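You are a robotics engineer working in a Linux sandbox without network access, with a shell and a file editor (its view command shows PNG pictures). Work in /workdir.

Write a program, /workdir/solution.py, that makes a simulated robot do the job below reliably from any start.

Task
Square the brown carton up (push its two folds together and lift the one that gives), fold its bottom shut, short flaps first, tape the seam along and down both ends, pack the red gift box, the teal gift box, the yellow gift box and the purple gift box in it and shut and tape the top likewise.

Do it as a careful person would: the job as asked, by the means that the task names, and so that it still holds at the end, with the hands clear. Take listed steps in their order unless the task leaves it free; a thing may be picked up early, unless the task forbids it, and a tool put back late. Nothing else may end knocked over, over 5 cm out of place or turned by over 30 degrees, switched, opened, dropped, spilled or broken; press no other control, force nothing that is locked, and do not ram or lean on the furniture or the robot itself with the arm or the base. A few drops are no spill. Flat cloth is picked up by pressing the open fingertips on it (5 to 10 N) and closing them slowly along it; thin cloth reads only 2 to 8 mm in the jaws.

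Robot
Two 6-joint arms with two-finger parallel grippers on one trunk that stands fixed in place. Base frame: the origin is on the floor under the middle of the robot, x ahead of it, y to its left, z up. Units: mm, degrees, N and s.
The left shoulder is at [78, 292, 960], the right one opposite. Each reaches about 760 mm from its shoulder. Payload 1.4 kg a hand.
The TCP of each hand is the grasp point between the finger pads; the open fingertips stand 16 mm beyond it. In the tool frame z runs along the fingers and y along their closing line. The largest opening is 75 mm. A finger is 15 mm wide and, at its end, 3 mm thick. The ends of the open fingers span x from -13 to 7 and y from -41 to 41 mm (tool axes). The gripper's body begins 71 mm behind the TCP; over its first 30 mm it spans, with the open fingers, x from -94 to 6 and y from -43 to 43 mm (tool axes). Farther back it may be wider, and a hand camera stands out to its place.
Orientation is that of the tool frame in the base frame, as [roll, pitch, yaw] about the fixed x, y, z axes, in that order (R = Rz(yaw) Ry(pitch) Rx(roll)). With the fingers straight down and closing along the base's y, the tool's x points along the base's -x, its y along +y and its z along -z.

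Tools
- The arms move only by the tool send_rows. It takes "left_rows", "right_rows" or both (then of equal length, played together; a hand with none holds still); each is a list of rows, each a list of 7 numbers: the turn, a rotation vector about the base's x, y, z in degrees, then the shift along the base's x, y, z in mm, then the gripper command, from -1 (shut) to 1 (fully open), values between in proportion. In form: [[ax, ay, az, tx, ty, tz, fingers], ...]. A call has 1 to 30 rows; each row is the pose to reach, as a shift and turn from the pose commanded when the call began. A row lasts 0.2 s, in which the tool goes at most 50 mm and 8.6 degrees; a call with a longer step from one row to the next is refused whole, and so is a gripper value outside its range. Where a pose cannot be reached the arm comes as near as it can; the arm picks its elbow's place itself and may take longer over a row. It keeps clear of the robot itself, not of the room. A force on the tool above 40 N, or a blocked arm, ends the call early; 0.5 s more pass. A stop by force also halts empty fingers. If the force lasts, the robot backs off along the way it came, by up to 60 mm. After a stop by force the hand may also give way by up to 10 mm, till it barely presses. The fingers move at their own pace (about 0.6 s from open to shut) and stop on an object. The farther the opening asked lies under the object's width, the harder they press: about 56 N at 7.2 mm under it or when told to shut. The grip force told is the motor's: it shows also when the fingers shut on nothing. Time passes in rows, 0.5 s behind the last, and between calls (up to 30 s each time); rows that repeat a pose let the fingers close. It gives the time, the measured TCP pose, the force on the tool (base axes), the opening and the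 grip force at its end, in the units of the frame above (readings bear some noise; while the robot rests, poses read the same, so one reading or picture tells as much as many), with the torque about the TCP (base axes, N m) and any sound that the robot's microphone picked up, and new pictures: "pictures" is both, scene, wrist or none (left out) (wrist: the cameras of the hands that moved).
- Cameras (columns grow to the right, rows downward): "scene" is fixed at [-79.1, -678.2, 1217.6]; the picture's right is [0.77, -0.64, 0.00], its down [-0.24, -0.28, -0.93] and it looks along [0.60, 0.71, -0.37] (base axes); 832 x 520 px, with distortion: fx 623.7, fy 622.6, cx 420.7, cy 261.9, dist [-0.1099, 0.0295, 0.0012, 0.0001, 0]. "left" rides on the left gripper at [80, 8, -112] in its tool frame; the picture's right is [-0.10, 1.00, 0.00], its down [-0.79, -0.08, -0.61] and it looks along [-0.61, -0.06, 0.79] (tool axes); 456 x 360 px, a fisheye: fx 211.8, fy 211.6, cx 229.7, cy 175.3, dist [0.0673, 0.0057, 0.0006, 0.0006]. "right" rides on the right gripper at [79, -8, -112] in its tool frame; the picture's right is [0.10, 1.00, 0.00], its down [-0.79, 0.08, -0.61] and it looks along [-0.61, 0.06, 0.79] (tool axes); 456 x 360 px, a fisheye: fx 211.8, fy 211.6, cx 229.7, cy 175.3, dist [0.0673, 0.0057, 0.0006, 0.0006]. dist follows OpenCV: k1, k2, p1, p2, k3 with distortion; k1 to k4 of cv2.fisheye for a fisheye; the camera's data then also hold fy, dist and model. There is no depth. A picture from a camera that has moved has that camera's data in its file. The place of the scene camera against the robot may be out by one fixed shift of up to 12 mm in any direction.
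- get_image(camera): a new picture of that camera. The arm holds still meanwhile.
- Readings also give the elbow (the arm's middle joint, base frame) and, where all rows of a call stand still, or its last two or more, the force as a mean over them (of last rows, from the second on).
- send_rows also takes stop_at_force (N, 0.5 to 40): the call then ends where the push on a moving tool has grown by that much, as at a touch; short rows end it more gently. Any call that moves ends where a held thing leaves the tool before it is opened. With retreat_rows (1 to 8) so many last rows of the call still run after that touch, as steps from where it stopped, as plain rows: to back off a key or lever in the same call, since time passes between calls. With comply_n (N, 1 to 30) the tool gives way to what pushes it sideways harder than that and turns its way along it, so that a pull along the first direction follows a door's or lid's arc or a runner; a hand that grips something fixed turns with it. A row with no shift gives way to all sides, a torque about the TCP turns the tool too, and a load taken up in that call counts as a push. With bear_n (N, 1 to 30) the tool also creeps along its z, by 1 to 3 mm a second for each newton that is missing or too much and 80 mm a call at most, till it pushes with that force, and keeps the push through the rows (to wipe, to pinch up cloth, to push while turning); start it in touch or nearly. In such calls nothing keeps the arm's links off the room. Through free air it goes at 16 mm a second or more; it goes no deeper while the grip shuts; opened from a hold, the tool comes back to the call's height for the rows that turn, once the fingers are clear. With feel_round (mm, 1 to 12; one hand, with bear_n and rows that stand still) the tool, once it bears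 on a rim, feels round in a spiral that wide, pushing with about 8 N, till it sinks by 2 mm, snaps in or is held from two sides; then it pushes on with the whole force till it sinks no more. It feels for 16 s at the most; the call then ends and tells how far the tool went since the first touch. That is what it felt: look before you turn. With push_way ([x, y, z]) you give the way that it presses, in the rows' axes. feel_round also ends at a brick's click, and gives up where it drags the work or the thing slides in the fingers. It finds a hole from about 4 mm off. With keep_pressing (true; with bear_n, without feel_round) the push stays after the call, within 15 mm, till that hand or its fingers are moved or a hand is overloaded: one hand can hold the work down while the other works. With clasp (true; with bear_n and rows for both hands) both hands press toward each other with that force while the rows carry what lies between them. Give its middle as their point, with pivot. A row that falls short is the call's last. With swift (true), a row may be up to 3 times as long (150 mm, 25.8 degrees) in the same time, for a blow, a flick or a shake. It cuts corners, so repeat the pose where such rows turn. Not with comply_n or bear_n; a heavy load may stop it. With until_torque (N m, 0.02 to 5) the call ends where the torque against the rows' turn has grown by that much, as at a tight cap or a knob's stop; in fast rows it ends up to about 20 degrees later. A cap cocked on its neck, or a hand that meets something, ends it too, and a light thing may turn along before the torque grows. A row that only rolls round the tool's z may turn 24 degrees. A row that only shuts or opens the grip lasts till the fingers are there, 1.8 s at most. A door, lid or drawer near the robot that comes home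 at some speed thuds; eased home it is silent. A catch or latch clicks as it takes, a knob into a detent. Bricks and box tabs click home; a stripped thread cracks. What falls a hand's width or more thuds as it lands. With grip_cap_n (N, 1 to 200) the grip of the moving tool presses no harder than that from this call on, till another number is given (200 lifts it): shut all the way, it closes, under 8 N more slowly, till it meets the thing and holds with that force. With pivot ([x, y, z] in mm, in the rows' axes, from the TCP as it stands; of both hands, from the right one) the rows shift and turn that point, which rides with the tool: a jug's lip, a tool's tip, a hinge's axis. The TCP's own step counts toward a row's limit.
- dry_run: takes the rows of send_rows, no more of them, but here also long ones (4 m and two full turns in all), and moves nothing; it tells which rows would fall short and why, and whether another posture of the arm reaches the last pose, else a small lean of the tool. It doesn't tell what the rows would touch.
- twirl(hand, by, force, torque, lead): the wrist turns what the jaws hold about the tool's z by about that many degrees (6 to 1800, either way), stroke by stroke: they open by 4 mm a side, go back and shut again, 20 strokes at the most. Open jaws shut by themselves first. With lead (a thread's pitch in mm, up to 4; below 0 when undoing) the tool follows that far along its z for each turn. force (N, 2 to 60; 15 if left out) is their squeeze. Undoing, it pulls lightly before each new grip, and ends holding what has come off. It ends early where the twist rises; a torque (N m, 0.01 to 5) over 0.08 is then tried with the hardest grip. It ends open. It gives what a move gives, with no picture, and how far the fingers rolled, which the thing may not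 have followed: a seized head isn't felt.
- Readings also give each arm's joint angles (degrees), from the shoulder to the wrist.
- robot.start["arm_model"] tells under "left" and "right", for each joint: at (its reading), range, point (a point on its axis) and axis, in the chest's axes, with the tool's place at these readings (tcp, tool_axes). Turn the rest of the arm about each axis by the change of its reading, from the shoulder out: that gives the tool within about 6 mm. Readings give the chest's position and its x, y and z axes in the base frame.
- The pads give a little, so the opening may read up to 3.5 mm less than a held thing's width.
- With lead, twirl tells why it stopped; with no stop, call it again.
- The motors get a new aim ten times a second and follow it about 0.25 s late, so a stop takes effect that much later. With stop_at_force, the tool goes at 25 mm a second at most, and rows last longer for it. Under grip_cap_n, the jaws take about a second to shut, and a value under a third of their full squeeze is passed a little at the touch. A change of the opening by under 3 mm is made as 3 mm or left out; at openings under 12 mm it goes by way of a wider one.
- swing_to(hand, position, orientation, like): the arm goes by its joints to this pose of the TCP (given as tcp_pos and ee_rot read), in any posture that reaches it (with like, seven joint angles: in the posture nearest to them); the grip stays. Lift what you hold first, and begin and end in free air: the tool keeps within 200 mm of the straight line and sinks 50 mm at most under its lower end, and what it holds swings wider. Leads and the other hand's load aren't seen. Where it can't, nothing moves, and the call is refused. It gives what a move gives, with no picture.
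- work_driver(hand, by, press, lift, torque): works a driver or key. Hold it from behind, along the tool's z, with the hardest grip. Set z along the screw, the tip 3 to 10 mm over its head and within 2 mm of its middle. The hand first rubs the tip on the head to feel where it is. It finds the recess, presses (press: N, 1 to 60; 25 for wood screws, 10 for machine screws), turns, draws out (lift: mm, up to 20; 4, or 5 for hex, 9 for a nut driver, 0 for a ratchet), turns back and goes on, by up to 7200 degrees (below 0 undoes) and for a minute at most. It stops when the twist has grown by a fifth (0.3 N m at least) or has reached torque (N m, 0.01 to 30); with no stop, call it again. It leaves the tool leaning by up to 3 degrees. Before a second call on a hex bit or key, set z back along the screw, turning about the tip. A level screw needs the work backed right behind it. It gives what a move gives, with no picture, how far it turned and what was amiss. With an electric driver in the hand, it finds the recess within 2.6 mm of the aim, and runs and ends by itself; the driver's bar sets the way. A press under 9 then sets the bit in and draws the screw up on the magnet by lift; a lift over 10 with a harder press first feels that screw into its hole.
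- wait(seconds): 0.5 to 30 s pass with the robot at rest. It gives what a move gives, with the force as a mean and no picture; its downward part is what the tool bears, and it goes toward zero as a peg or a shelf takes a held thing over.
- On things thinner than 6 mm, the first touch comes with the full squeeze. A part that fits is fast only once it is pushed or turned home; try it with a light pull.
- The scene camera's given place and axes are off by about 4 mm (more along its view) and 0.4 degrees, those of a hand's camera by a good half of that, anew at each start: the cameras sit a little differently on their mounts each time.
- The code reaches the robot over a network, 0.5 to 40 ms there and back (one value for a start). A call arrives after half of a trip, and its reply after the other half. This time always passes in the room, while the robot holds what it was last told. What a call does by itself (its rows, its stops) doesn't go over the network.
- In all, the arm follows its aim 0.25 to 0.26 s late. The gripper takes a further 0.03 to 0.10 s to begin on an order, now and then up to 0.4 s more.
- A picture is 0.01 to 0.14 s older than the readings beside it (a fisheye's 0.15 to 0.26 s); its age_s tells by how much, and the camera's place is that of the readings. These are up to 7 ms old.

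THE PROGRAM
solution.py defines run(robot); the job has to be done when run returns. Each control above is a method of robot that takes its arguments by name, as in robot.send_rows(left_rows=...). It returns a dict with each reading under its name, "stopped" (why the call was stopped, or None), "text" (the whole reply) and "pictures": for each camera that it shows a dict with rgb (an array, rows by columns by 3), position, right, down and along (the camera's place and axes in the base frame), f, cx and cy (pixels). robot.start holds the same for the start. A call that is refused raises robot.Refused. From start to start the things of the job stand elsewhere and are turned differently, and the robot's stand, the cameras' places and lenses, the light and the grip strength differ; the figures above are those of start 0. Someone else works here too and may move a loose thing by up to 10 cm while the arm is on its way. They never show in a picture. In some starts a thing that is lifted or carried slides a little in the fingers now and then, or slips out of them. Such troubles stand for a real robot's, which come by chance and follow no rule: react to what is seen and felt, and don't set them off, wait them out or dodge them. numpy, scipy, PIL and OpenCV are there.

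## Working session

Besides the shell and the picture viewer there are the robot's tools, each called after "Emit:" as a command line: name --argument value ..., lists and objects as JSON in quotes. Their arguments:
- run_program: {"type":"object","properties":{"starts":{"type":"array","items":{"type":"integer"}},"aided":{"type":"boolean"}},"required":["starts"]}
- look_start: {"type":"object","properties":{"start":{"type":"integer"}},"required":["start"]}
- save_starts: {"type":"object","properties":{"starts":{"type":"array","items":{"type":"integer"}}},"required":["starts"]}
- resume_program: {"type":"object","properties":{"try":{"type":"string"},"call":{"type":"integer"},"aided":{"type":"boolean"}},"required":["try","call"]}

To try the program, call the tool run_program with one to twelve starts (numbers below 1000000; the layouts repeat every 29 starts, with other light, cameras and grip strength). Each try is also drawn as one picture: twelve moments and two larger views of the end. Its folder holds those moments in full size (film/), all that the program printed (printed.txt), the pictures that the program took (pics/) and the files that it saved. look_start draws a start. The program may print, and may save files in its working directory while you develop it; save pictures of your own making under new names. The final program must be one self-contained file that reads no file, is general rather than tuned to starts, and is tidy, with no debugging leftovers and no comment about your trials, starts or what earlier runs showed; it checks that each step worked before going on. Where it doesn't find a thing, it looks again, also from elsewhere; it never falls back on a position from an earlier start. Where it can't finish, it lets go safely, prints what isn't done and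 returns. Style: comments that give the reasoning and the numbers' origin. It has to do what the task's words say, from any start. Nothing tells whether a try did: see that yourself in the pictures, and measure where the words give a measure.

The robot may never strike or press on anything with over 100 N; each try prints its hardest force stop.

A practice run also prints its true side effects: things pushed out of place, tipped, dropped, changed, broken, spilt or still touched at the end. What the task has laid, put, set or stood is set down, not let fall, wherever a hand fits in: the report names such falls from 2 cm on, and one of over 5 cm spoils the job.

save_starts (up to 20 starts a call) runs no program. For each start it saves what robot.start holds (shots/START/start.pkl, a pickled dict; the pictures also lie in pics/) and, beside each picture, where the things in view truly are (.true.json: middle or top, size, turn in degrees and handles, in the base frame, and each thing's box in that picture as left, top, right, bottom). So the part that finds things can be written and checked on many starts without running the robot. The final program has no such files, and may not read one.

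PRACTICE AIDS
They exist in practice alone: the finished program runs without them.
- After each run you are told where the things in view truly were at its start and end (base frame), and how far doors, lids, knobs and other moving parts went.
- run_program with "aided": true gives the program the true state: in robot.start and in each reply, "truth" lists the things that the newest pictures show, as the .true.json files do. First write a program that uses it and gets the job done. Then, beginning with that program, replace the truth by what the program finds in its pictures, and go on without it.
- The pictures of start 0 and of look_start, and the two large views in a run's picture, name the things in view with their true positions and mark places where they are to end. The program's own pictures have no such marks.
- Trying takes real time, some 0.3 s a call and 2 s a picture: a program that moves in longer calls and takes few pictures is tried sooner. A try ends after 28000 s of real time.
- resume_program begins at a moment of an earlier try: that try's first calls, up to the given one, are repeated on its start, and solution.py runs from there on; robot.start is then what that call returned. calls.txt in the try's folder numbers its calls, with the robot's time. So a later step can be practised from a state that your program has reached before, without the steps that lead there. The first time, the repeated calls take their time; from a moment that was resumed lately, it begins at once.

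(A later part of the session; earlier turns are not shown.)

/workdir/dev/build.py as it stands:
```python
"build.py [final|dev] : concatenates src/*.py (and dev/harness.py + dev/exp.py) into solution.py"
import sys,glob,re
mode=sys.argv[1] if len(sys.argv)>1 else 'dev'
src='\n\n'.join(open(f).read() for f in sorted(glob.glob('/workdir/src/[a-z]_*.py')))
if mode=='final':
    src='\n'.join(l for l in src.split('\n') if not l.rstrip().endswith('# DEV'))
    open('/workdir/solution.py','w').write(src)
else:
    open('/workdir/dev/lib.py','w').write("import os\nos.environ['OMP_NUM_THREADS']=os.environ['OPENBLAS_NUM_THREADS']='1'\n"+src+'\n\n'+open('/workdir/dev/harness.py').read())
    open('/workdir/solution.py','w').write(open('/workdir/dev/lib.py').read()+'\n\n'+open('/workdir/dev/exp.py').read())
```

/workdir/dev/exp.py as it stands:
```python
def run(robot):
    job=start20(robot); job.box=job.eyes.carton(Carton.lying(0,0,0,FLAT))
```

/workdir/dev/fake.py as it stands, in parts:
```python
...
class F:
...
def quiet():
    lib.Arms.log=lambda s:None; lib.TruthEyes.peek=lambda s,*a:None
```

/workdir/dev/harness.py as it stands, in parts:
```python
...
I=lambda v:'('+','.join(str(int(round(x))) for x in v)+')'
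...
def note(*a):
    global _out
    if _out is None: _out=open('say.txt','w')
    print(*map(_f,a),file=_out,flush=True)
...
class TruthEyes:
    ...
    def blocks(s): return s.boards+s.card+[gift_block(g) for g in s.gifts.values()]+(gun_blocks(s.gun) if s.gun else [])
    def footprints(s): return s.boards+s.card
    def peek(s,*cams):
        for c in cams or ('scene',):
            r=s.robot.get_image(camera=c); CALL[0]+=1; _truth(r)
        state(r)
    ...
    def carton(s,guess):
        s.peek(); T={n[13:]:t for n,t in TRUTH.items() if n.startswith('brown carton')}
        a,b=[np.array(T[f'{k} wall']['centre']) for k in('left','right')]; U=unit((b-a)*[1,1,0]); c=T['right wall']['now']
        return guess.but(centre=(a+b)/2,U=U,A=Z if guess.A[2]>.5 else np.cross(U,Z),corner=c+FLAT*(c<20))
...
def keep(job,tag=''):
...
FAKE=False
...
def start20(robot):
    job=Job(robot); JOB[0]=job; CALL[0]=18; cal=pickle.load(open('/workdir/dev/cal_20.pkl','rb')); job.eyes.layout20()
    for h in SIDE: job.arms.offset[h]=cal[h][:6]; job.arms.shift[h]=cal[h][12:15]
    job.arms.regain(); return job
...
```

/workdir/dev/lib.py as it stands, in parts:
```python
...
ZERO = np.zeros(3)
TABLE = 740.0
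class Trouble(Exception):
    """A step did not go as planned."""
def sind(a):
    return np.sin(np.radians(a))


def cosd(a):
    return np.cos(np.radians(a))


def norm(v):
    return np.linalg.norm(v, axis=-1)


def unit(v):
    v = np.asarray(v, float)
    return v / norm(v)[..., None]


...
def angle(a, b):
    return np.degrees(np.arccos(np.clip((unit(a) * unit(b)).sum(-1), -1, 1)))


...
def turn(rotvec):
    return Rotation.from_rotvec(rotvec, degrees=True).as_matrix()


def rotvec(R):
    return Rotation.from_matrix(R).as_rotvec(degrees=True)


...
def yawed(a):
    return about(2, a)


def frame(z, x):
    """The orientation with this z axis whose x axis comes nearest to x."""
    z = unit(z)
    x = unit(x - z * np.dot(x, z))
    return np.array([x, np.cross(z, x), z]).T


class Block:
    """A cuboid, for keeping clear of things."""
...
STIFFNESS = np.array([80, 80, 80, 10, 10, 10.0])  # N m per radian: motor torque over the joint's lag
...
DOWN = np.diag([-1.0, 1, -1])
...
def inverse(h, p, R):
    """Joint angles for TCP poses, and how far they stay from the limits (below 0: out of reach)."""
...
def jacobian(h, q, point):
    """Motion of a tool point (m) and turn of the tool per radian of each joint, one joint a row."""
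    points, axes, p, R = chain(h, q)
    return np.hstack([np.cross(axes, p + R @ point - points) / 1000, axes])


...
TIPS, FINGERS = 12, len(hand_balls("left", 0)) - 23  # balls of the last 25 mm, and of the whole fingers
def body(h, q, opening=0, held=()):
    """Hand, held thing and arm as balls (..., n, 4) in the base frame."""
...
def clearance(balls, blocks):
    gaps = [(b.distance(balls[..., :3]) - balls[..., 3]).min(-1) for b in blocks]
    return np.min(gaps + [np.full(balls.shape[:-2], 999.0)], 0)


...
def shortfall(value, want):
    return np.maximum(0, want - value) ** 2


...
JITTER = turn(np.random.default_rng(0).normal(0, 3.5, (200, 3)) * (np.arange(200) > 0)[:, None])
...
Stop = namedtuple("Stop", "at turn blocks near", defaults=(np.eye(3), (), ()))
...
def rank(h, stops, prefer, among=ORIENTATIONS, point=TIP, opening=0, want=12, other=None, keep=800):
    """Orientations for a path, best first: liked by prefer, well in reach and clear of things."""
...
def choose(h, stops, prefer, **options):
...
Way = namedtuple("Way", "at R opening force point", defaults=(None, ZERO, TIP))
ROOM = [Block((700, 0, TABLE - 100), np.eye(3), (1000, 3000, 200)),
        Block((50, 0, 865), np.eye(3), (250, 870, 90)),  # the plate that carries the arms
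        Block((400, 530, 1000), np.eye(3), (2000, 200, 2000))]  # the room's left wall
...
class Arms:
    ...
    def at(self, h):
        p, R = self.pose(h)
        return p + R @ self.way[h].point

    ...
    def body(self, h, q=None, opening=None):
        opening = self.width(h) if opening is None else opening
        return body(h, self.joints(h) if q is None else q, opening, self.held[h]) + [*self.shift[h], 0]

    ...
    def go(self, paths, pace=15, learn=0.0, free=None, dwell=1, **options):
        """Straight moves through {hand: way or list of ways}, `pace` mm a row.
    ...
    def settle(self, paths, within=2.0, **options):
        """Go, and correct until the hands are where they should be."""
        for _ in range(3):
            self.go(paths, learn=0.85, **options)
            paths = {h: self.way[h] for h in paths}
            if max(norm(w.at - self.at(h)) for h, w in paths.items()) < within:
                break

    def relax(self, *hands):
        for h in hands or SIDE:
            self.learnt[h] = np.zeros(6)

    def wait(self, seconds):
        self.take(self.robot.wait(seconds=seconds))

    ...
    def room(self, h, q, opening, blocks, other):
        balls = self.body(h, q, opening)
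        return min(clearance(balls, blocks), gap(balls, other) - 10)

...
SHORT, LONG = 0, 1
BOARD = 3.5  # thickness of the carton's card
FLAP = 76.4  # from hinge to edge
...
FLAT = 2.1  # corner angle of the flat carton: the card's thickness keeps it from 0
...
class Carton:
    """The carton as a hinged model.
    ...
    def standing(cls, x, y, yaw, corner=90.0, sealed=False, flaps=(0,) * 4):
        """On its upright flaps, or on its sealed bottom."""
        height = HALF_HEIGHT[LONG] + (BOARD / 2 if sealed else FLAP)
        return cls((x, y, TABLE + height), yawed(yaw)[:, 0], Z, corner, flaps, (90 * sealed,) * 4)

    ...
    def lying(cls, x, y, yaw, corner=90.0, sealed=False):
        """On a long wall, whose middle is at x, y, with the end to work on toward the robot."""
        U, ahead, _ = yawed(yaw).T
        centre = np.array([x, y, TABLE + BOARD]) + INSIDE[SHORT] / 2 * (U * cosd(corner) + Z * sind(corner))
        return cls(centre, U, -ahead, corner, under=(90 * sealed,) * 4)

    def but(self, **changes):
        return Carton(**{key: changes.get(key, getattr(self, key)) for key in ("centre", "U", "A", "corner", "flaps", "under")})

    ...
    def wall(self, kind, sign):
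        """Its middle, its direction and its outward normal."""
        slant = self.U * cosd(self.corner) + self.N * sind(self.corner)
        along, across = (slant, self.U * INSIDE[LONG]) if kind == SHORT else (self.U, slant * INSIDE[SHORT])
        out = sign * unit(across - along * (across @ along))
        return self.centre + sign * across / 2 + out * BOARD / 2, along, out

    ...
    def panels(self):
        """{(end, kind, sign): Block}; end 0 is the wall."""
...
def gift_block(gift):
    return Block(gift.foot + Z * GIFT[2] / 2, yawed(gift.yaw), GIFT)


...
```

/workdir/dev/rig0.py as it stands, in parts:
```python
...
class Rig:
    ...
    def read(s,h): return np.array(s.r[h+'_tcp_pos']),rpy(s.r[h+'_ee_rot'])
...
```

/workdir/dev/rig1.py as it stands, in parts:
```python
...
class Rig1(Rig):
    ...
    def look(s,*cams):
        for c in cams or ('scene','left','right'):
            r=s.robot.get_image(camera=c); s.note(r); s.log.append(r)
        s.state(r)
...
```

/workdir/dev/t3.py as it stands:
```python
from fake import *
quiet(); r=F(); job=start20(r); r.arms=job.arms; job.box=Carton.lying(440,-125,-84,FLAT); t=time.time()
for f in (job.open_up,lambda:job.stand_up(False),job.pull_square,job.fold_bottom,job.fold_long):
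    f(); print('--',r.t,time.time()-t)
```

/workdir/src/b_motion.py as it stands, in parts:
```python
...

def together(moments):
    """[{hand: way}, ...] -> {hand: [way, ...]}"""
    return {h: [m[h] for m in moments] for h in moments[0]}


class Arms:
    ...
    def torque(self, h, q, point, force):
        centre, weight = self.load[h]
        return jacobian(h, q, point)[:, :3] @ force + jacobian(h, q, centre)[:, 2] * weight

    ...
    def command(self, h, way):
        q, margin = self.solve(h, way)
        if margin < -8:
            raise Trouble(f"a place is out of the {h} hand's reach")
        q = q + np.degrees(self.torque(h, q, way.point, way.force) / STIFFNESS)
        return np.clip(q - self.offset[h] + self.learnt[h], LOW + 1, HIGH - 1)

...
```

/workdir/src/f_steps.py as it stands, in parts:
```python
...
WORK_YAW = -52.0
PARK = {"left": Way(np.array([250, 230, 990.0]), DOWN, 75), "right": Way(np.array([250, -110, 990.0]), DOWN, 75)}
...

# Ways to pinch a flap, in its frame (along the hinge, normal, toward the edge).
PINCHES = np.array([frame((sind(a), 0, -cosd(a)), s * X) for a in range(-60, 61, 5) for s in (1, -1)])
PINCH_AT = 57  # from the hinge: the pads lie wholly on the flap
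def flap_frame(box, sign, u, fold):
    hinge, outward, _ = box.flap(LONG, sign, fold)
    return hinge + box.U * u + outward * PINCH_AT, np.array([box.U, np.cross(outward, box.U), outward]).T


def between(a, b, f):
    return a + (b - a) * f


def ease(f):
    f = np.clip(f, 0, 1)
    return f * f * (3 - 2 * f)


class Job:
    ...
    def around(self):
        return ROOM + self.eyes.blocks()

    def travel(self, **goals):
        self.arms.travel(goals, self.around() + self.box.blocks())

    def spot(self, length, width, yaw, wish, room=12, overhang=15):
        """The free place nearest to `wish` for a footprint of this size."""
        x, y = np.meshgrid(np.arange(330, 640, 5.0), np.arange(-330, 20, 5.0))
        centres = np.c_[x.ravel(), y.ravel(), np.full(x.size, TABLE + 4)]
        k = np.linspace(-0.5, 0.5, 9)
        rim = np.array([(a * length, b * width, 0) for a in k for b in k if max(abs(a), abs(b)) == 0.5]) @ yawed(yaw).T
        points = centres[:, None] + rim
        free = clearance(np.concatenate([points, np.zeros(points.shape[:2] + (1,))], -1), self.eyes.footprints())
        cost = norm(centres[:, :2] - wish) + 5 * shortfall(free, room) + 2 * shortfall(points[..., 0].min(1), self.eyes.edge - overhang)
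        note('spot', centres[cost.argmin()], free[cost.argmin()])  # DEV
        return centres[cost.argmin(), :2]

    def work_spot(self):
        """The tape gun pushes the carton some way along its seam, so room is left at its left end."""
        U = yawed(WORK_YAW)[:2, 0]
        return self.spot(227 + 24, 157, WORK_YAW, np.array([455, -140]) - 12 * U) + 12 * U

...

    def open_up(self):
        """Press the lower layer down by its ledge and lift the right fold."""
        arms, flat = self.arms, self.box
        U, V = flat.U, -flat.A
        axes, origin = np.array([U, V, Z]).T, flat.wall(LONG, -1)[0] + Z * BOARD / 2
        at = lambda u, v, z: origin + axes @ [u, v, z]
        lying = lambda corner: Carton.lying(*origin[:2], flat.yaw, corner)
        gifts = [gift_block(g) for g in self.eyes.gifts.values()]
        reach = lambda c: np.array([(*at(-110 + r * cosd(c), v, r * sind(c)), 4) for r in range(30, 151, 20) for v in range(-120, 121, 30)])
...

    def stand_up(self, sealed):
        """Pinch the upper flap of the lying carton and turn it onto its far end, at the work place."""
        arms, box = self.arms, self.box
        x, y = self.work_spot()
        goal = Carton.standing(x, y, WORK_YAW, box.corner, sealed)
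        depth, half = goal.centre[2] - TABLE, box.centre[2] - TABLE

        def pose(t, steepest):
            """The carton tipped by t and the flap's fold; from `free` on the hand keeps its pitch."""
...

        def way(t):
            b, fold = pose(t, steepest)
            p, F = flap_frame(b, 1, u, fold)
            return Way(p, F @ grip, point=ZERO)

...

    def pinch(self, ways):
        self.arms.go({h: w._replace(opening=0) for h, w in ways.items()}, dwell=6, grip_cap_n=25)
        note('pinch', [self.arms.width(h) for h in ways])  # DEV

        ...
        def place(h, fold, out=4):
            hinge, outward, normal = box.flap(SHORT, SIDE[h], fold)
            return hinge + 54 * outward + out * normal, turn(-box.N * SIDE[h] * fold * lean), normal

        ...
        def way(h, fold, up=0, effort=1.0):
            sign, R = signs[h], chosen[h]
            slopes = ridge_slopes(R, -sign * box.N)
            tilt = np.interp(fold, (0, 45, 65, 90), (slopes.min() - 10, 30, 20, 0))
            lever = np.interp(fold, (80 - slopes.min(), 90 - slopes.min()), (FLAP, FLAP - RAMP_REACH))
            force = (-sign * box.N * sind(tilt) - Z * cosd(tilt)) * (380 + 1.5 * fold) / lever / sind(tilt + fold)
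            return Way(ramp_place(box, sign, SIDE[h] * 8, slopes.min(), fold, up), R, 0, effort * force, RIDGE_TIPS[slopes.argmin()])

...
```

```bash
cd /workdir && cat dev/layouts.py | cut -c1-200; python3 dev/layouts.py; python3 - <<'EOF'
import json
for c in ('scene','right','left'):
    T=json.load(open(f'/workdir/shots/20/pics/000_{c}.true.json'))
    T=T if isinstance(T,list) else T.get('things',T)
    print(c,[t['name'] for t in T])
T=json.load(open(f'/workdir/shots/20/pics/000_scene.true.json'))
T=T if isinstance(T,list) else T.get('things',T)
for t in T:
    if 'flap' not in t['name']: print({k:v for k,v in t.items() if k not in('box',)})
EOF
```

```text
from plan import *
np.set_printoptions(precision=0,suppress=True,linewidth=200)
for i in range(29):
    d,T=load_start(i); t=T['brown carton inside']; R=Rz(t['yaw']); o=np.array(t['top'])+R@[0,44.7,0]
    g=T.get('red tape gun'); b=T.get('gift board'); tb=T.get('tape board')
    print(i,o[:2],t['yaw'],'L',(o+R@[-110,0,0])[:2],'R',(o+R@[260,0,0])[:2],'gifts',b and (b['centre'][:2],b['yaw']),'gun',g and (g['centre'][:2],g['yaw']))
0 [458. -33.] -75.0 L [430.  73.] R [ 525. -285.] gifts ([463.0, 244.0], 100.0) gun None
1 [ 517. -143.] -78.0 L [494. -35.] R [ 571. -397.] gifts ([441.0, 140.0], 91.0) gun None
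2 [ 497. -145.] -74.0 L [467. -39.] R [ 569. -395.] gifts ([479.0, 135.0], 98.0) gun None
3 [ 475. -135.] -106.0 L [505. -30.] R [ 403. -385.] gifts None gun None
4 [ 533. -133.] -92.0 L [537. -23.] R [ 524. -392.] gifts ([570.0, 115.0], 99.0) gun None
5 [ 467. -108.] -94.0 L [474.   2.] R [ 448. -367.] gifts ([444.0, 154.0], -159.0) gun None
6 [490. -94.] -101.0 L [511.  14.] R [ 440. -349.] gifts ([466.0, 196.0], 160.0) gun None
7 [ 429. -137.] -68.0 L [388. -35.] R [ 527. -378.] gifts ([484.0, 120.0], -85.0) gun None
8 [ 484. -125.] -108.0 L [518. -20.] R [ 403. -372.] gifts None gun None
9 [ 506. -203.] -90.0 L [506. -93.] R [ 506. -463.] gifts ([490.0, 176.0], 165.0) gun None
10 [ 502. -110.] -85.0 L [492.  -1.] R [ 524. -369.] gifts ([520.0, 120.0], -90.0) gun None
11 [ 530. -138.] -100.0 L [549. -29.] R [ 485. -394.] gifts ([537.0, 110.0], 7.0) gun None
12 [ 403. -191.] -79.0 L [382. -83.] R [ 452. -447.] gifts ([430.0, 52.0], 0.0) gun None
13 [ 520. -165.] -90.0 L [520. -55.] R [ 520. -425.] gifts ([521.0, 99.0], 105.0) gun None
14 [ 515. -168.] -94.0 L [522. -58.] R [ 496. -427.] gifts ([539.0, 137.0], -88.0) gun None
15 [ 494. -191.] -90.0 L [494. -81.] R [ 494. -451.] gifts ([527.0, 75.0], -90.0) gun None
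16 [436. -85.] -77.0 L [411.  22.] R [ 494. -338.] gifts ([503.0, 158.0], -4.0) gun None
17 [ 497. -142.] -91.0 L [499. -32.] R [ 492. -402.] gifts ([518.0, 91.0], -4.0) gun None
18 [512. -90.] -83.0 L [499.  20.] R [ 544. -348.] gifts ([594.0, 189.0], -103.0) gun None
19 [444. -87.] -79.0 L [423.  21.] R [ 493. -343.] gifts ([489.0, 195.0], 102.0) gun None
20 [ 402. -151.] -84.0 L [391. -42.] R [ 430. -410.] gifts ([439.0, 123.0], 86.0) gun None
21 [ 460. -104.] -11.0 L [352. -83.] R [ 715. -154.] gifts ([463.0, 163.0], 70.0) gun None
22 [ 509. -125.] -106.0 L [539. -20.] R [ 437. -375.] gifts ([482.0, 161.0], 162.0) gun None
23 [ 481. -176.] -78.0 L [458. -68.] R [ 535. -430.] gifts ([448.0, 104.0], 172.0) gun None
24 [ 464. -165.] -86.0 L [456. -55.] R [ 482. -424.] gifts ([489.0, 92.0], 16.0) gun None
25 [ 556. -129.] -114.0 L [601. -29.] R [ 450. -367.] gifts ([505.0, 180.0], -4.0) gun None
26 [472. -68.] -69.0 L [432.  35.] R [ 565. -311.] gifts ([475.0, 200.0], 9.0) gun None
27 [ 457. -163.] -61.0 L [404. -67.] R [ 583. -391.] gifts ([509.0, 129.0], 169.0) gun None
28 [ 463. -123.] -90.0 L [463. -13.] R [ 463. -383.] gifts ([407.0, 151.0], 175.0) gun None
scene ['red gift box', 'brown carton inside', 'teal gift box', 'yellow gift box', 'purple gift box', 'brown carton left bottom flap', 'brown carton front bottom flap', 'brown carton left wall', 'brown carton back bottom flap', 'brown carton back wall', 'brown carton right bottom flap', 'brown carton left top flap', 'brown carton front top flap', 'brown carton right wall', 'gift board', 'brown carton back top flap']
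right ['red gift box', 'brown carton inside', 'teal gift box', 'yellow gift box', 'purple gift box', 'brown carton left bottom flap', 'brown carton front bottom flap', 'brown carton left wall', 'brown carton back bottom flap', 'brown carton back wall', 'brown carton right bottom flap', 'brown carton left top flap', 'brown carton front top flap', 'brown carton right wall', 'gift board', 'brown carton back top flap']
left ['red gift box', 'brown carton inside', 'teal gift box', 'yellow gift box', 'purple gift box', 'brown carton left bottom flap', 'brown carton front bottom flap', 'brown carton left wall', 'brown carton back bottom flap', 'brown carton back wall', 'brown carton right bottom flap', 'brown carton left top flap', 'brown carton front top flap', 'brown carton right wall', 'gift board', 'brown carton back top flap']
{'name': 'red gift box', 'centre': [485.0, 70.0, 786.0], 'size': [54.0, 54.0, 76.0], 'yaw': 89.0, 'tilt': 0, 'foot_top_z': [748.0, 824.0]}
{'name': 'brown carton inside', 'top': [358.0, -156.0, 818.0], 'size': [208.0, 138.0], 'yaw': -84.0}
{'name': 'teal gift box', 'centre': [492.0, 170.0, 786.0], 'size': [54.0, 54.0, 76.0], 'yaw': 82.0, 'tilt': 0, 'foot_top_z': [748.0, 824.0]}
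{'name': 'yellow gift box', 'centre': [385.0, 77.0, 786.0], 'size': [54.0, 54.0, 76.0], 'yaw': 84.0, 'tilt': 0, 'foot_top_z': [748.0, 824.0]}
{'name': 'purple gift box', 'centre': [393.0, 177.0, 786.0], 'size': [54.0, 54.0, 76.0], 'yaw': 91.0, 'tilt': 0, 'foot_top_z': [748.0, 824.0]}
{'name': 'brown carton left wall', 'centre': [399.0, -117.0, 748.0], 'moves': 'turns', 'axis': [-0.99, -0.11, 0.0], 'pivot': [407.0, -191.0, 749.0], 'now': 2.0, 'shut_open': [90.0, 0.0]}
{'name': 'brown carton back wall', 'centre': [419.0, -301.0, 751.0], 'moves': 'turns', 'axis': [-0.99, -0.11, 0.0], 'pivot': [431.0, -410.0, 749.0], 'now': 178.0, 'shut_open': [90.0, 0.0]}
{'name': 'brown carton right wall', 'centre': [423.0, -336.0, 744.0], 'moves': 'turns', 'axis': [-0.99, -0.11, 0.0], 'pivot': [414.0, -261.0, 743.0], 'now': 2.0, 'shut_open': [90.0, 0.0]}
{'name': 'gift board', 'centre': [439.0, 123.0, 744.0], 'size': [200.0, 200.0, 8.0], 'yaw': 86.0, 'tilt': 0, 'foot_top_z': [740.0, 748.0]}
```

```bash
cd /workdir && python3 - <<'EOF'
s=open('/workdir/src/f_steps.py').read()
a=s.index("    def stand_up(self, sealed):"); b=s.index("        def way(t):\n            b, fold = pose(t, steepest)")
new='''    def plan_standing(self, box, goal):
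        """How to pinch the upper flap of the lying carton and turn it onto its far end: (cost, room, way)."""
        depth, half = goal.centre[2] - TABLE, box.centre[2] - TABLE

        def pose(t, steepest):
            """The carton tipped by t and the flap's fold; from `free` on the hand keeps its pitch."""
            free = steepest - 10
            f = min(t / free, 1)
            U, ahead, _ = yawed(between(box.yaw, goal.yaw, ease(f))).T
            centre = between(box.centre, goal.centre, ease(f) * 0.65 + 0.35 * ease(t / 90))
            centre[2] = TABLE + half * cosd(t) + depth * sind(t) + 10 * np.sqrt(abs(np.sin(np.pi * f))) - 3 * (t > free)
            return box.but(centre=centre, U=U, A=turn(-U * t) @ -ahead), t - between(15, steepest, f)

        options = []
        for u, steepest in ((u, s) for u in (-50, -25, 0, 25) for s in (70, 84)):
            states = [pose(t, steepest) for t in (0, 20, 40, 60, 75, 90)]
            frames = [flap_frame(b, 1, u, fold) for b, fold in states]
            stops = [Stop(p, F @ frames[0][1].T, self.around()) for p, F in frames]
            stops += [Stop(frames[0][0] - 13 * Z + d * box.A, np.eye(3), self.around() + box.blocks((1, LONG, 1)), [box.panels()[1, LONG, 1]]) for d in (0, 45)]
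            stops += [stops[5]._replace(at=stops[5].at + z * Z, blocks=goal.blocks((1, LONG, 1))) for z in (0, 50)]
            best = rank("right", stops, lambda G: (G[..., 2] @ box.U) ** 2 * 4, among=frames[0][1] @ PINCHES, point=ZERO, opening=34)
            balance = u + 75 * cosd(box.corner)  # how far the pinch is from above the carton's middle
            options.append((best.cost[0] + abs(balance) / 15 + (84 - steepest) / 7, best.room[0], u, steepest, frames[0][1].T @ best.R[0]))
        return min(options, key=lambda o: o[0]), pose

    def stand_up(self, sealed):
        arms, box = self.arms, self.box
        goal = Carton.standing(*self.work_spot(), WORK_YAW, box.corner, sealed)
        (cost, room, u, steepest, grip), pose = self.plan_standing(box, goal)
        note('stand', cost, room, u, steepest, grip.round(2).tolist())  # DEV
        if room < -3:
            raise Trouble("no way to turn the carton up")

'''
open('/workdir/src/f_steps.py','w').write(s[:a]+new+s[b:])
EOF
python3 dev/build.py; cat > dev/t4.py <<'EOF'
from fake import *
quiet(); r=F(); job=start20(r); r.arms=job.arms; job.eyes.gifts={}; job.eyes.gun=None; job.eyes.boards=[]
for corner,sealed in ((64,False),(90,True)):
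  for yaw in (-110,-95,-80,-65,-50):
    o=[]
    for x in (400,440,480,520,560):
        box=Carton.lying(x,-135,yaw,corner); goal=Carton.standing(455,-140,-52,corner,sealed)
        (c,room,u,st,g),_=job.plan_standing(box,goal); o.append(f'{room:4.0f} u{u:3d} s{st} p{np.degrees(np.arcsin(g[0,2])):3.0f} x{g[0,0]:2.0f}')
    print(corner,yaw,' | '.join(o))
EOF
python3 dev/t4.py 2>&1 | sed -n 1,52p
```

```text
64 -110  -29 u-50 s70 p-20 x 1 |  -15 u-50 s70 p 15 x 1 |    3 u-50 s70 p  5 x 1 |   12 u-25 s70 p  0 x 1 |   11 u-25 s70 p  0 x 1
64 -95  -30 u-50 s70 p-10 x 1 |  -10 u 25 s84 p 40 x 1 |   -1 u  0 s70 p 25 x 1 |   13 u-25 s70 p 10 x 1 |   11 u-25 s70 p  0 x 1
64 -80  -23 u 25 s84 p 55 x 1 |  -12 u  0 s84 p 45 x 1 |   -6 u  0 s70 p 30 x 1 |    3 u  0 s70 p 25 x 1 |   10 u-25 s70 p 35 x-1
64 -65  -24 u 25 s84 p 55 x 1 |  -12 u-25 s84 p 55 x 1 |    3 u-50 s70 p-15 x-1 |    7 u-25 s70 p -5 x-1 |    9 u-25 s70 p  0 x-1
64 -50    2 u 25 s70 p  5 x-1 |    8 u-25 s70 p -0 x-1 |   12 u-25 s70 p  5 x-1 |   14 u-25 s70 p  5 x-1 |   14 u-25 s70 p  5 x-1
90 -110  -14 u-50 s70 p-10 x 1 |   -0 u-50 s70 p -5 x 1 |    9 u  0 s84 p 15 x 1 |    9 u  0 s84 p 15 x 1 |    8 u  0 s84 p 10 x 1
90 -95  -16 u-50 s70 p -5 x 1 |   -9 u-25 s70 p  0 x 1 |    5 u  0 s84 p 20 x 1 |   10 u  0 s84 p 15 x 1 |   10 u  0 s84 p 15 x 1
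90 -80  -19 u  0 s84 p 10 x 1 |  -13 u  0 s84 p 15 x 1 |   -4 u 25 s84 p 30 x 1 |   10 u  0 s84 p 15 x 1 |   10 u  0 s84 p 15 x 1
90 -65   -9 u 25 s70 p-25 x-1 |   -7 u-25 s70 p-35 x-1 |    4 u-25 s70 p-25 x-1 |    7 u  0 s84 p 55 x-1 |   12 u  0 s70 p -5 x-1
90 -50   -3 u-25 s70 p-25 x-1 |    3 u 25 s70 p -5 x-1 |   12 u  0 s70 p -5 x-1 |   16 u  0 s70 p -0 x-1 |   25 u  0 s70 p -0 x-1
```

```bash
cd /workdir && cat > dev/t4.py <<'EOF'
from fake import *
import re
quiet(); src=open('/workdir/src/f_steps.py').read()
for pitch in (25,35):
  s=src.replace('between(15,',f'between({pitch},').replace('frames[0][0] - 13 * Z + d * box.A',f'frames[0][0] - {50*sind(pitch)-8} * Z + d * (box.A + {np.tan(np.radians(pitch))} * Z)')
  exec(s,lib.__dict__); r=F(); job=start20(r); r.arms=job.arms; job.eyes.gifts={}; job.eyes.gun=None; job.eyes.boards=[]
  for corner,sealed in ((64,False),):
   for yaw in (-110,-95,-80,-65,-50):
    o=[]
    for x in (400,440,480,520,560):
        box=Carton.lying(x,-135,yaw,corner); goal=Carton.standing(455,-140,-52,corner,sealed)
        (c,room,u,st,g),_=job.plan_standing(box,goal); o.append(f'{room:4.0f} u{u:3d} s{st} p{np.degrees(np.arcsin(g[0,2])):3.0f} x{g[0,0]:2.0f}')
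    print(pitch,yaw,' | '.join(o))
EOF
python3 dev/t4.py 2>&1 | sed -n 1,52p
```

```text
25 -110   -4 u-50 s70 p 10 x 1 |   12 u-25 s70 p  0 x 1 |   12 u-25 s70 p  0 x 1 |   12 u-25 s70 p  0 x 1 |   11 u-25 s70 p  0 x 1
25 -95   -7 u-25 s70 p  0 x 1 |   12 u-25 s70 p  0 x 1 |   12 u-25 s70 p  0 x 1 |   12 u-25 s70 p  0 x 1 |   11 u-25 s70 p  0 x 1
25 -80    3 u 25 s70 p 30 x 1 |    7 u-25 s70 p 15 x 1 |    6 u-25 s70 p 10 x 1 |   11 u-25 s70 p 10 x 1 |   11 u-25 s70 p  0 x 1
25 -65   -8 u 25 s84 p 50 x 1 |    3 u-50 s70 p-15 x-1 |    7 u-25 s70 p -5 x-1 |   11 u-25 s70 p  0 x-1 |   14 u-25 s70 p  5 x-1
25 -50    9 u-25 s70 p -0 x-1 |   12 u-25 s70 p  5 x-1 |   14 u-25 s70 p  5 x-1 |   14 u-25 s70 p  5 x-1 |   14 u-25 s70 p  5 x-1
35 -110   12 u-25 s70 p -0 x 1 |   12 u-25 s70 p -0 x 1 |   12 u-25 s70 p -0 x 1 |   12 u-25 s70 p -0 x 1 |   11 u-25 s70 p -0 x 1
35 -95   12 u-25 s70 p -0 x 1 |   12 u-25 s70 p -0 x 1 |   12 u-25 s70 p -0 x 1 |   12 u-25 s70 p -0 x 1 |   11 u-25 s70 p -0 x 1
35 -80   11 u-25 s70 p 10 x 1 |   14 u-25 s70 p 10 x 1 |   12 u-25 s70 p  0 x 1 |   12 u-25 s70 p  0 x 1 |   11 u-25 s70 p  0 x 1
35 -65    5 u-25 s70 p -5 x-1 |    9 u-25 s70 p -0 x-1 |   13 u-25 s70 p  5 x-1 |   12 u-25 s70 p -0 x 1 |   14 u-25 s70 p  5 x-1
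35 -50   13 u-25 s70 p  5 x-1 |   14 u-25 s70 p  5 x-1 |   14 u-25 s70 p  5 x-1 |   14 u-25 s70 p  5 x-1 |   14 u-25 s70 p  5 x-1
```

```bash
cd /workdir && python3 - <<'EOF'
s=open('/workdir/src/f_steps.py').read()
a=s.index("    def plan_standing(self, box, goal):"); b=s.index("    def pinch(self, ways):")
new='''    def stand_up(self, sealed):
        """Pinch the upper flap of the lying carton and turn it onto its far end, at the work place.

        The hand cannot lie level so near the robot: it comes down at the pitch `first`, and turns
        less than the carton does. The flap's crease takes up the difference."""
        arms, box = self.arms, self.box
        goal = Carton.standing(*self.work_spot(), WORK_YAW, box.corner, sealed)
        depth, half = goal.centre[2] - TABLE, box.centre[2] - TABLE
        steepest, free = 76, 66  # from `free` on, the carton stands on its far edge and drops onto its end

        def held(t, u, first):
            f = min(t / free, 1)
            U, ahead, _ = yawed(between(box.yaw, goal.yaw, ease(f))).T
            centre = between(box.centre, goal.centre, ease(f) * 0.65 + 0.35 * ease(t / 90))
            centre[2] = TABLE + half * cosd(t) + depth * sind(t) + 10 * np.sqrt(abs(np.sin(np.pi * f))) - 3 * (t > free)
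            return flap_frame(box.but(centre=centre, U=U, A=turn(-U * t) @ -ahead), 1, u, t - between(first, steepest, f))

        def around_edge(u, first):
            """Where the open jaws have the flap, which is still level, between them."""
            p, F = held(0, u, first)
            return flap_frame(box, 1, u, 0)[0] + (FLAP - PINCH_AT) * (box.A - F[:, 2]) + 17 * np.tan(np.radians(first)) * unit(Z - F[:, 2] * F[2, 2])

        options = []
        for u, first in ((u, first) for u in (-50, -25, 0, 25) for first in (18, 26, 35)):
            frames = [held(t, u, first) for t in (0, 20, 40, 60, 75, 90)]
            stops = [Stop(p, F @ frames[0][1].T, self.around()) for p, F in frames]
            stops += [Stop(around_edge(u, first) + d * frames[0][1][:, 2], np.eye(3), self.around() + box.blocks((1, LONG, 1))) for d in (0, 50)]
            stops += [stops[5]._replace(at=stops[5].at + z * Z, blocks=goal.blocks((1, LONG, 1))) for z in (0, 50)]
            best = rank("right", stops, lambda G: (G[..., 2] @ box.U) ** 2 * 6, among=frames[0][1] @ PINCHES, point=ZERO, opening=46)
            balance = u + 75 * cosd(box.corner)  # how far the pinch is from above the carton's middle
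            options.append((best.cost[0] + abs(balance) / 15 + first / 8, best.room[0], u, first, frames[0][1].T @ best.R[0]))
        cost, room, u, first, grip = min(options, key=lambda o: o[0])
        note('stand', cost, room, u, first, grip.round(2).tolist())  # DEV
        if room < -3:
            raise Trouble("no way to turn the carton up")

        def way(t):
            p, F = held(t, u, first)
            return Way(p, F @ grip, point=ZERO)

        inside = way(0)._replace(at=around_edge(u, first), opening=46)
        before = inside._replace(at=inside.at - 50 * inside.R[:, 2])
        self.travel(right=before._replace(at=before.at + 15 * Z))
        arms.settle({"right": before})
        arms.go({"right": inside}, pace=10, learn=0.5)
        self.eyes.peek()  # DEV
        self.pinch({"right": way(0)})
        self.eyes.peek()  # DEV
        for start, end in ((0, 30), (30, free), (free, 90)):
            arms.go({"right": [way(t) for t in np.linspace(start, end, 6)[1:]]}, pace=14)
            self.eyes.peek()  # DEV
        done = way(90)._replace(at=between(way(90).at, flap_frame(goal, 1, u, 0)[0], 0.6), opening=44)
        arms.go({"right": done}, dwell=3)
        arms.relax()
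        arms.go({"right": done._replace(at=done.at + 55 * Z)})
        self.box = goal

'''
open('/workdir/src/f_steps.py','w').write(s[:a]+new+s[b:])
EOF
python3 dev/build.py; sed -i 's/lying(440,-125/lying(402,-151/' dev/t3.py; python3 dev/t3.py 2>&1 | tail -32
```

```text
choose left 31.5 -5.6 [[-0.09 0.96 -0.26] [0.43 -0.2 -0.88]]
Traceback (most recent call last):
  File "/workdir/dev/t3.py", line 4, in <module>
    f(); print('--',r.t,time.time()-t)
    ~^^
  File "/workdir/dev/lib.py", line 674, in open_up
    pin = choose("left", [Stop(at(0, v, z), blocks=self.around() + [sweep]) for v, z in ((-125, 0), (-140, 45))],
  File "/workdir/dev/lib.py", line 239, in choose
    raise Trouble(f"the {h} hand finds no room to work")
lib.Trouble: the left hand finds no room to work
```

```bash
cd /workdir && cat > dev/t4.py <<'EOF'
from fake import *
quiet(); lib.note=lambda *a:None
for y in (-70,-130,-190):
 for yaw in (-115,-100,-85,-70,-55):
  o=[]
  for x in (400,430,460,500,540,570):
    flat=Carton.lying(x,y,yaw,FLAT); U,V=flat.U,-flat.A; axes,origin=np.array([U,V,Z]).T,flat.wall(LONG,-1)[0]+Z*BOARD/2; at=lambda u,v,z:origin+axes@[u,v,z]
    sweep=Block(at(40,0,85),axes,(540,254,130))
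    edge=np.array([0,-37.5,16]); start,end=frame(axes@[-0.65,0.2,-1],-V),axes@frame((-0.68,0.21,-0.7),np.array([-0.14,-0.98,-0.15]))
    ms=[];bs=[]
    for c in (0,30,60,90,120):
        R=turn(rotvec(end@start.T)*np.clip((c-15)/45,0,1))@start; p=at(110+(142+20*(c==0))*cosd(c),-35,142*sind(c)); q,m=inverse('right',p-R@edge,R); ms.append(m); bs.append(body('right',q,75))
    kw=dict(want=8,other=np.concatenate(bs[-2:])); st=[Stop(at(0,v,z),blocks=ROOM+[sweep]) for v,z in((-125,0),(-140,45))]; pf=lambda G:angle(G[...,2],axes@[0.1,0.75,-0.8])**2/50+angle(G[...,0],-U)**2/600
    r=rank('left',st,pf,keep=100,**kw); r=rank('left',st,pf,among=JITTER@r.R[0],keep=60,**kw)
    o.append(f'{r.room[0]:3.0f} c{r.cost[0]:3.0f} m{min(ms):3.0f} {clearance(np.array(bs),ROOM[1:]).min():3.0f}')
  print(y,yaw,' | '.join(o))
EOF
python3 dev/t4.py 2>&1 | sed -n 1,52p
```

```text
-70 -115  -6 c 29 m 16 -56 |   4 c  4 m 22 -26 |   6 c  0 m 29   4 |   7 c  0 m 38  44 |   7 c  0 m 47  84 |   7 c  0 m 55 114
-70 -100 -22 c118 m 41  11 |  -1 c 13 m 45  41 |   5 c  1 m 46  71 |   7 c  0 m 46 111 |   7 c  0 m 46 107 |   7 c  0 m 45  99
-70 -85 -19 c 97 m 40  85 |   3 c  5 m 38 108 |   6 c  1 m 36 100 |   8 c  0 m 31  86 |   8 c  0 m 17  69 |   8 c  0 m  2  44
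-70 -70  -8 c 36 m 18  87 |   4 c  3 m 14  75 |   7 c  0 m  7  57 |   7 c  0 m-12  30 |   7 c  1 m-30  29 |   7 c  2 m-45  29
-70 -55   1 c 15 m-10  30 |   4 c  9 m-22  30 |   2 c 14 m-33  30 |   6 c 10 m-53  29 |   6 c 13 m-73  29 |   7 c 15 m-88  29
-130 -115  -6 c 29 m 26 -56 |   4 c  4 m 31 -26 |   6 c  0 m 37   4 |   7 c  0 m 45  44 |   7 c  0 m 50  84 |   7 c  0 m 50 114
-130 -100 -22 c118 m 43  11 |  -0 c 11 m 43  41 |   6 c  1 m 43  71 |   7 c  0 m 44 110 |   7 c  0 m 43 100 |   7 c  0 m 39  90
-130 -85 -19 c 97 m 28  85 |   3 c  5 m 26 100 |   6 c  1 m 24  90 |   8 c  0 m 20  75 |   8 c  0 m  5  50 |   8 c  0 m -8  27
-130 -70  -9 c 44 m  8  77 |   4 c  7 m  3  61 |   6 c  4 m -6  27 |   7 c  5 m-20  27 |   6 c  6 m-39  27 |   7 c  8 m-53  27
-130 -55  -6 c 43 m-23  28 |  -7 c 46 m-27  28 | -18 c108 m-40  28 |  -3 c 39 m-59  28 |   4 c 31 m-79  28 |  -2 c 45 m-93  28
-190 -115  -6 c 29 m 34 -42 |   5 c  3 m 41 -26 |   6 c  0 m 44   4 |   7 c  0 m 45  44 |   7 c  0 m 46  84 |   7 c  0 m 47 112
-190 -100 -22 c118 m 33  19 |  -0 c 11 m 35  47 |   6 c  1 m 35  76 |   7 c  0 m 34 100 |   7 c  0 m 32  88 |   7 c  0 m 25  77
-190 -85 -15 c 73 m 16  85 |   3 c  7 m 15  87 |   6 c  3 m 12  76 |   8 c  2 m  6  54 |   7 c  3 m-11  24 |   7 c  5 m-22  25
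-190 -70 -11 c 62 m -3  59 |   3 c 18 m-10  24 |   5 c 14 m-25  24 |   5 c 20 m-32  25 |   7 c 19 m-51  25 |   8 c 24 m-64  25
-190 -55 -16 c108 m-32  26 | -19 c125 m-35  26 | -18 c118 m-49  26 | -20 c144 m-68  26 | -13 c104 m-87  26 |  -9 c 90 m-101  26
```

```bash
cd /workdir && python3 - <<'EOF'
s=open('/workdir/src/f_steps.py').read()
a=s.index("    def open_up(self):"); b=s.index("    def stand_up(self, sealed):")
new='''    def lie_cost(self, x, y, yaw):
        """How badly a place suits for squaring, for arrays of places of the flat carton: 0 is good."""
        axes, origin = yawed(yaw), np.stack([x, y, np.full_like(x, TABLE + BOARD)], -1)
        spots = lambda points: origin[:, None] + np.array(points, float) @ np.swapaxes(axes, 1, 2)
        room = lambda points, blocks: clearance(np.pad(spots(points), ((0, 0), (0, 0), (0, 1))), blocks)
        R = axes @ RAMP_START
        q, margin = inverse("right", spots([(268, -35, 0)])[:, 0] - R @ RAMP_POINT, R)
        cost = shortfall(margin, 12) + shortfall(clearance(body("right", q, 75)[:, TIPS:], self.around()[1:]), 14)
        cost += shortfall(spots([(0, -125, 0)])[:, 0, 0], 322)  # nearer, the left hand meets the robot's plate
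        cost += 3 * shortfall(room(FLAT_RIM + [(280, v, 0) for v in (-50, -20)], self.eyes.footprints()), 8)
        cost += shortfall(room([(-110, v, 70) for v in range(-120, 121, 20)], self.eyes.gift_blocks()), 45) / 8
        return cost + shortfall(spots([(u, -127, 0) for u in (0, 260)])[..., 0].min(1), self.eyes.edge + 5) / 4

    def shift_flat(self):
        """Slide the flat carton to where both hands can work on it; returns False if it lies there."""
        arms, flat = self.arms, self.box
        origin = flat.wall(LONG, -1)[0]
        x, y, yaw = (v.ravel() for v in np.meshgrid(np.arange(440, 561, 10.0), np.arange(-210, -29, 10.0), np.arange(-108, -73, 4.0)))
        x, y, yaw = np.r_[origin[0], x], np.r_[origin[1], y], np.r_[flat.yaw, yaw]
        bad = self.lie_cost(x, y, yaw)
        k = np.argmin(bad + (np.hypot(x - x[0], y - y[0]) + 2 * abs(yaw - yaw[0])) / 8)
        note('lie', bad[0], bad[k], x[k], y[k], yaw[k])  # DEV
        if bad[0] < bad[k] + 40:
            return False
        # The open fingertips press on the middle: their pads hold better than the table does.
        ends = [np.array([x[i], y[i], TABLE + 2 * BOARD]) + yawed(yaw[i]) @ [75, 0, 0] for i in (0, k)]
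        spin = yawed(yaw[k] - yaw[0])
        stops = [Stop(p + z * Z, T, self.around()) for p, T in zip(ends, (np.eye(3), spin)) for z in (0, 40)]
        R = rank("right", stops, lambda G: 0 * G[..., 0, 0], among=yawed(np.arange(0, 360, 10)) @ DOWN, opening=75).R[0]
        self.travel(right=Way(ends[0] + 45 * Z, R, 75))
        arms.settle({"right": Way(ends[0] + 12 * Z, R)})
        arms.go({"right": [Way(ends[0], R, force=-f * Z) for f in (2, 8)]}, pace=6)
        pull = 2.5 * unit(ends[1] - ends[0])
        arms.go({"right": [Way(ends[0], R, force=pull - 8 * Z), Way(ends[1], spin @ R, force=pull - 8 * Z)]}, pace=8, learn=0.8, free={"right": Z})
        arms.go({"right": Way(ends[1], spin @ R, force=pull - 8 * Z)}, pace=8)
        arms.relax()
        arms.go({"right": [Way(arms.at("right"), spin @ R), Way(ends[1] + 50 * Z, spin @ R)]}, pace=12)
        self.box = Carton.lying(x[k], y[k], yaw[k], FLAT)
        return True

    def open_up(self):
        """Press the lower layer down by its ledge and lift the right fold."""
        arms, flat = self.arms, self.box
        U, V = flat.U, -flat.A
        axes, origin = np.array([U, V, Z]).T, flat.wall(LONG, -1)[0] + Z * BOARD / 2
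        at = lambda u, v, z: origin + axes @ [u, v, z]
        reach = lambda c: np.array([(*at(-110 + r * cosd(c), v, r * sind(c)), 4) for r in range(30, 151, 20) for v in range(-120, 121, 30)])
        widest = max([c for c in range(90, 121, 2) if clearance(reach(c), self.eyes.gift_blocks()) > 12] + [90])
        sweep = Block(at(40, 0, 85), axes, (540, 254, 130))
        pin = choose("left", [Stop(at(0, v, z), blocks=self.around() + [sweep]) for v, z in ((-125, 0), (-140, 45))],
                     lambda G: angle(G[..., 2], axes @ [0.1, 0.75, -0.8]) ** 2 / 50 + angle(G[..., 0], -U) ** 2 / 600, want=8)

        def ramp(u, z, force=ZERO):
            return Way(at(u, -35, z), axes @ RAMP_START, 75, force, RAMP_POINT)

        def lift(corner, force=1.5):
            R = axes @ turn(rotvec(RAMP_END @ RAMP_START.T) * np.clip((corner - 15) / 45, 0, 1)) @ RAMP_START
            return ramp(110 + 142 * cosd(corner), 142 * sind(corner) - 4 * cosd(corner), force * (Z * cosd(corner) - U * sind(corner)))._replace(R=R)

        self.travel(left=Way(at(0, -142, 60), pin, 0), right=ramp(272, 70))
        arms.settle({"left": Way(at(0, -140, 22), pin), "right": ramp(272, 40)})
        arms.settle({"left": Way(at(0, -140, 6.5), pin), "right": ramp(272, 4)}, pace=10)
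        arms.go({"left": Way(at(0, -119, 6.5), pin), "right": ramp(272, -2.5)}, pace=4)
        arms.go({"left": [Way(at(0, -119, 0), pin, force=-f * Z) for f in (3, 9)]}, pace=5)
        arms.go({"right": ramp(252, -3.5, -3 * U)}, pace=4)
        arms.go({"right": [lift(c) for c in (0, 10, 20, 30)]}, pace=8)
        self.eyes.peek()  # DEV
        arms.go({"right": [lift(c) for c in np.linspace(40, widest + 3, 9)]}, pace=12)
        arms.wait(9)  # a crease keeps more of its bend when it is held
        self.eyes.peek()  # DEV
        arms.go({"right": [lift(c, 0) for c in np.linspace(widest, 45, 7)]}, pace=15)
        arms.go({"left": [Way(at(0, -125, 0), pin), Way(at(0, -160, 45), pin)],
                 "right": [lift(45, 0), lift(45, 0)._replace(at=at(255, -45, 150))]}, pace=15)
        self.box = Carton.lying(*origin[:2], flat.yaw, 0.55 * widest)

'''
s=s[:a]+new+s[b:]
s=s.replace('''# Ways to pinch a flap''','''# The right hand while it lifts the fold, in the flat carton's frame: the pad of its outer finger is the ramp.
RAMP_POINT = np.array([0, -37.5, 16])
RAMP_START, RAMP_END = frame((-0.65, 0.2, -1), -Y), frame((-0.68, 0.21, -0.7), np.array([-0.14, -0.98, -0.15]))
FLAT_RIM = [(u, v, 0) for u in np.linspace(-113, 263, 9) for v in np.linspace(-127, 127, 7) if abs(u - 75) > 180 or abs(v) > 120]

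# Ways to pinch a flap''')
open('/workdir/src/f_steps.py','w').write(s)
s=open('/workdir/dev/harness.py').read()
s=s.replace("    def footprints(s)","    def gift_blocks(s): return [gift_block(g) for g in s.gifts.values()]\n    def footprints(s)")
open('/workdir/dev/harness.py','w').write(s)
EOF
sed -i 's/for f in (job.open_up/for f in (job.shift_flat,job.open_up/' dev/t3.py; python3 dev/build.py; python3 dev/t3.py 2>&1 | tail -32
```

```text
lie 2348.9 0.0 450.0 -120.0 -84.0
travel {'right': (290, 34)}
-- 10.6 0.38280653953552246
choose left 1.5 5.1 [[-0.12 0.99 -0.11] [0.63 -0.02 -0.78]]
travel {'right': (362, 39), 'left': (473, 10)}
-- 47.39999999999999 5.298027992248535
spot [ 445. -135.  744.] 11.2
stand 4.7 9.4 -25 26 [[0.98 -0 0.17] [0 -1 -0] [0.17 0 -0.98]]
travel {'right': (361189, -4)}
pinch [0]
-- 72.6 8.447211742401123
spot [ 445. -135.  744.] 11.2
both [26.4 0 0 25.06] -1.5 4.4 [[-0.44 0.56 -0.71] [0.44 -0.56 -0.71]] [[-0.5 0.65 -0.57] [0.35 -0.45 -0.82]]
travel {'right': (758, 21), 'left': (1423, 20)}
pinch [0 0]
-- 111.79999999999998 13.907803297042847
both [49.03 1 6 26.94] 10.1 -0.7 [[-0.54 0.4 -0.74] [0.49 -0.57 -0.67]] [[-0.86 -0.18 -0.49] [0.34 0.53 -0.78]]
travel {'right': (445, 19), 'left': (389, 24)}
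-- 139.19999999999996 21.99856472015381
both [1.65 24 13 28.47] 13.7 8.8 [[-0.82 -0.56 -0.12] [0.49 -0.57 -0.67]] [[-0.36 -0.58 -0.73] [0.27 0.68 -0.68]]
travel {'right': (351, 27), 'left': (472, 5)}
LAG left 100.0
LAG left 129.0
-- 164.89999999999998 28.16268253326416
```

```bash
cd /workdir && python3 - <<'EOF'
s=open('/workdir/src/b_motion.py').read()
s=s.replace('''        q = q + np.degrees(self.torque(h, q, way.point, way.force) / STIFFNESS)
''','''        lag = np.degrees(self.torque(h, q, way.point, way.force) / STIFFNESS)
        q = q + lag * MAX_LAG / max(MAX_LAG, norm(np.radians(lag) @ jacobian(h, q, ZERO)[:, :3]) * 1000)
''')
s=s.replace('''

def together(''','''MAX_LAG = 90  # mm: a hand that trails its aim by over 100 mm counts as blocked


def together(''',1)
open('/workdir/src/b_motion.py','w').write(s)
s=open('/workdir/src/f_steps.py').read()
s=s.replace('''    def spot(self, length''','''    def look(self):
        """With both hands out of the way, see where the carton has got to."""
        self.travel(**PARK)
        self.box = self.eyes.carton(self.box)

    def spot(self, length''')
open('/workdir/src/f_steps.py','w').write(s)
s=open('/workdir/dev/harness.py').read()
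s=s.replace("        s.peek(); T={n[13:]","        if FAKE: return guess\n        s.peek(); T={n[13:]")
open('/workdir/dev/harness.py','w').write(s)
EOF
cat > dev/t3.py <<'EOF'
from fake import *
quiet(); r=F(); job=start20(r); r.arms=job.arms; job.box=Carton.lying(402,-151,-84,FLAT); t=time.time()
for f in (job.shift_flat,job.open_up,lambda:job.stand_up(False),job.pull_square,job.fold_bottom,job.fold_long):
    f(); job.look(); print('--',r.t,time.time()-t)
EOF
python3 dev/build.py; python3 dev/t3.py 2>&1 | tail -32
```

```text
lie 2348.9 0.0 450.0 -120.0 -84.0
travel {'right': (290, 34)}
travel {'left': (275, 90), 'right': (396, 49)}
-- 13.1 1.8426389694213867
choose left 1.5 5.1 [[-0.12 0.99 -0.11] [0.63 -0.02 -0.78]]
travel {'right': (574, 51), 'left': (623, 10)}
travel {'left': (1287, 17), 'right': (588, 31)}
-- 58.9 12.299680233001709
spot [ 445. -135.  744.] 11.2
stand 4.7 9.4 -25 26 [[0.98 -0 0.17] [0 -1 -0] [0.17 0 -0.98]]
travel {'right': (633, 16)}
pinch [0]
travel {'left': (72, 90), 'right': (621, 32)}
-- 83.7 17.564746618270874
spot [ 445. -135.  744.] 11.2
both [26.4 0 0 25.06] -1.5 4.4 [[-0.44 0.56 -0.71] [0.44 -0.56 -0.71]] [[-0.5 0.65 -0.57] [0.35 -0.45 -0.82]]
travel {'right': (318, 20), 'left': (708, 9)}
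pinch [0 0]
travel {'right': (312, 24), 'left': (418, 20)}
-- 117.2 28.34367847442627
both [49.03 1 6 26.94] 10.1 -0.7 [[-0.54 0.4 -0.74] [0.49 -0.57 -0.67]] [[-0.86 -0.18 -0.49] [0.34 0.53 -0.78]]
travel {'right': (510, 25), 'left': (339, 24)}
travel {'left': (493, 25), 'right': (387, 37)}
-- 148.1 43.60862493515015
both [1.65 24 13 28.47] 13.7 8.8 [[-0.82 -0.56 -0.12] [0.49 -0.57 -0.67]] [[-0.36 -0.58 -0.73] [0.27 0.68 -0.68]]
travel {'right': (505, 35), 'left': (639, 5)}
LAG left 101.0
LAG left 131.0
travel {'left': (523, 10), 'right': (407, 52)}
-- 181.2 60.12538957595825
```

```bash
cd /workdir && cat > dev/exp.py <<'EOF'
def run(robot):
    job=start20(robot); job.box=job.eyes.carton(Carton.lying(0,0,0,FLAT))
    for n,f in (('shift',job.shift_flat),('open',job.open_up),('stand',lambda:job.stand_up(False)),('square',job.pull_square),('short',job.fold_bottom),('long',job.fold_long)):
        f(); want=job.box; job.look(); note('want',I(want.centre),want.yaw,want.corner,'is',I(job.box.centre),job.box.yaw,job.box.corner); keep(job,n)
        if norm(want.centre-job.box.centre)>45: break
EOF
python3 dev/build.py; cat dev/s.sh
```

```text
cat $(ls -d /workdir/runs/* | tail -1)/say.txt | sed -E 's/ ?[A-Z]{3}=-?0\.[0-9]//g; s/ ?(BW|LW)=[0-9.]+//g' | uniq
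```

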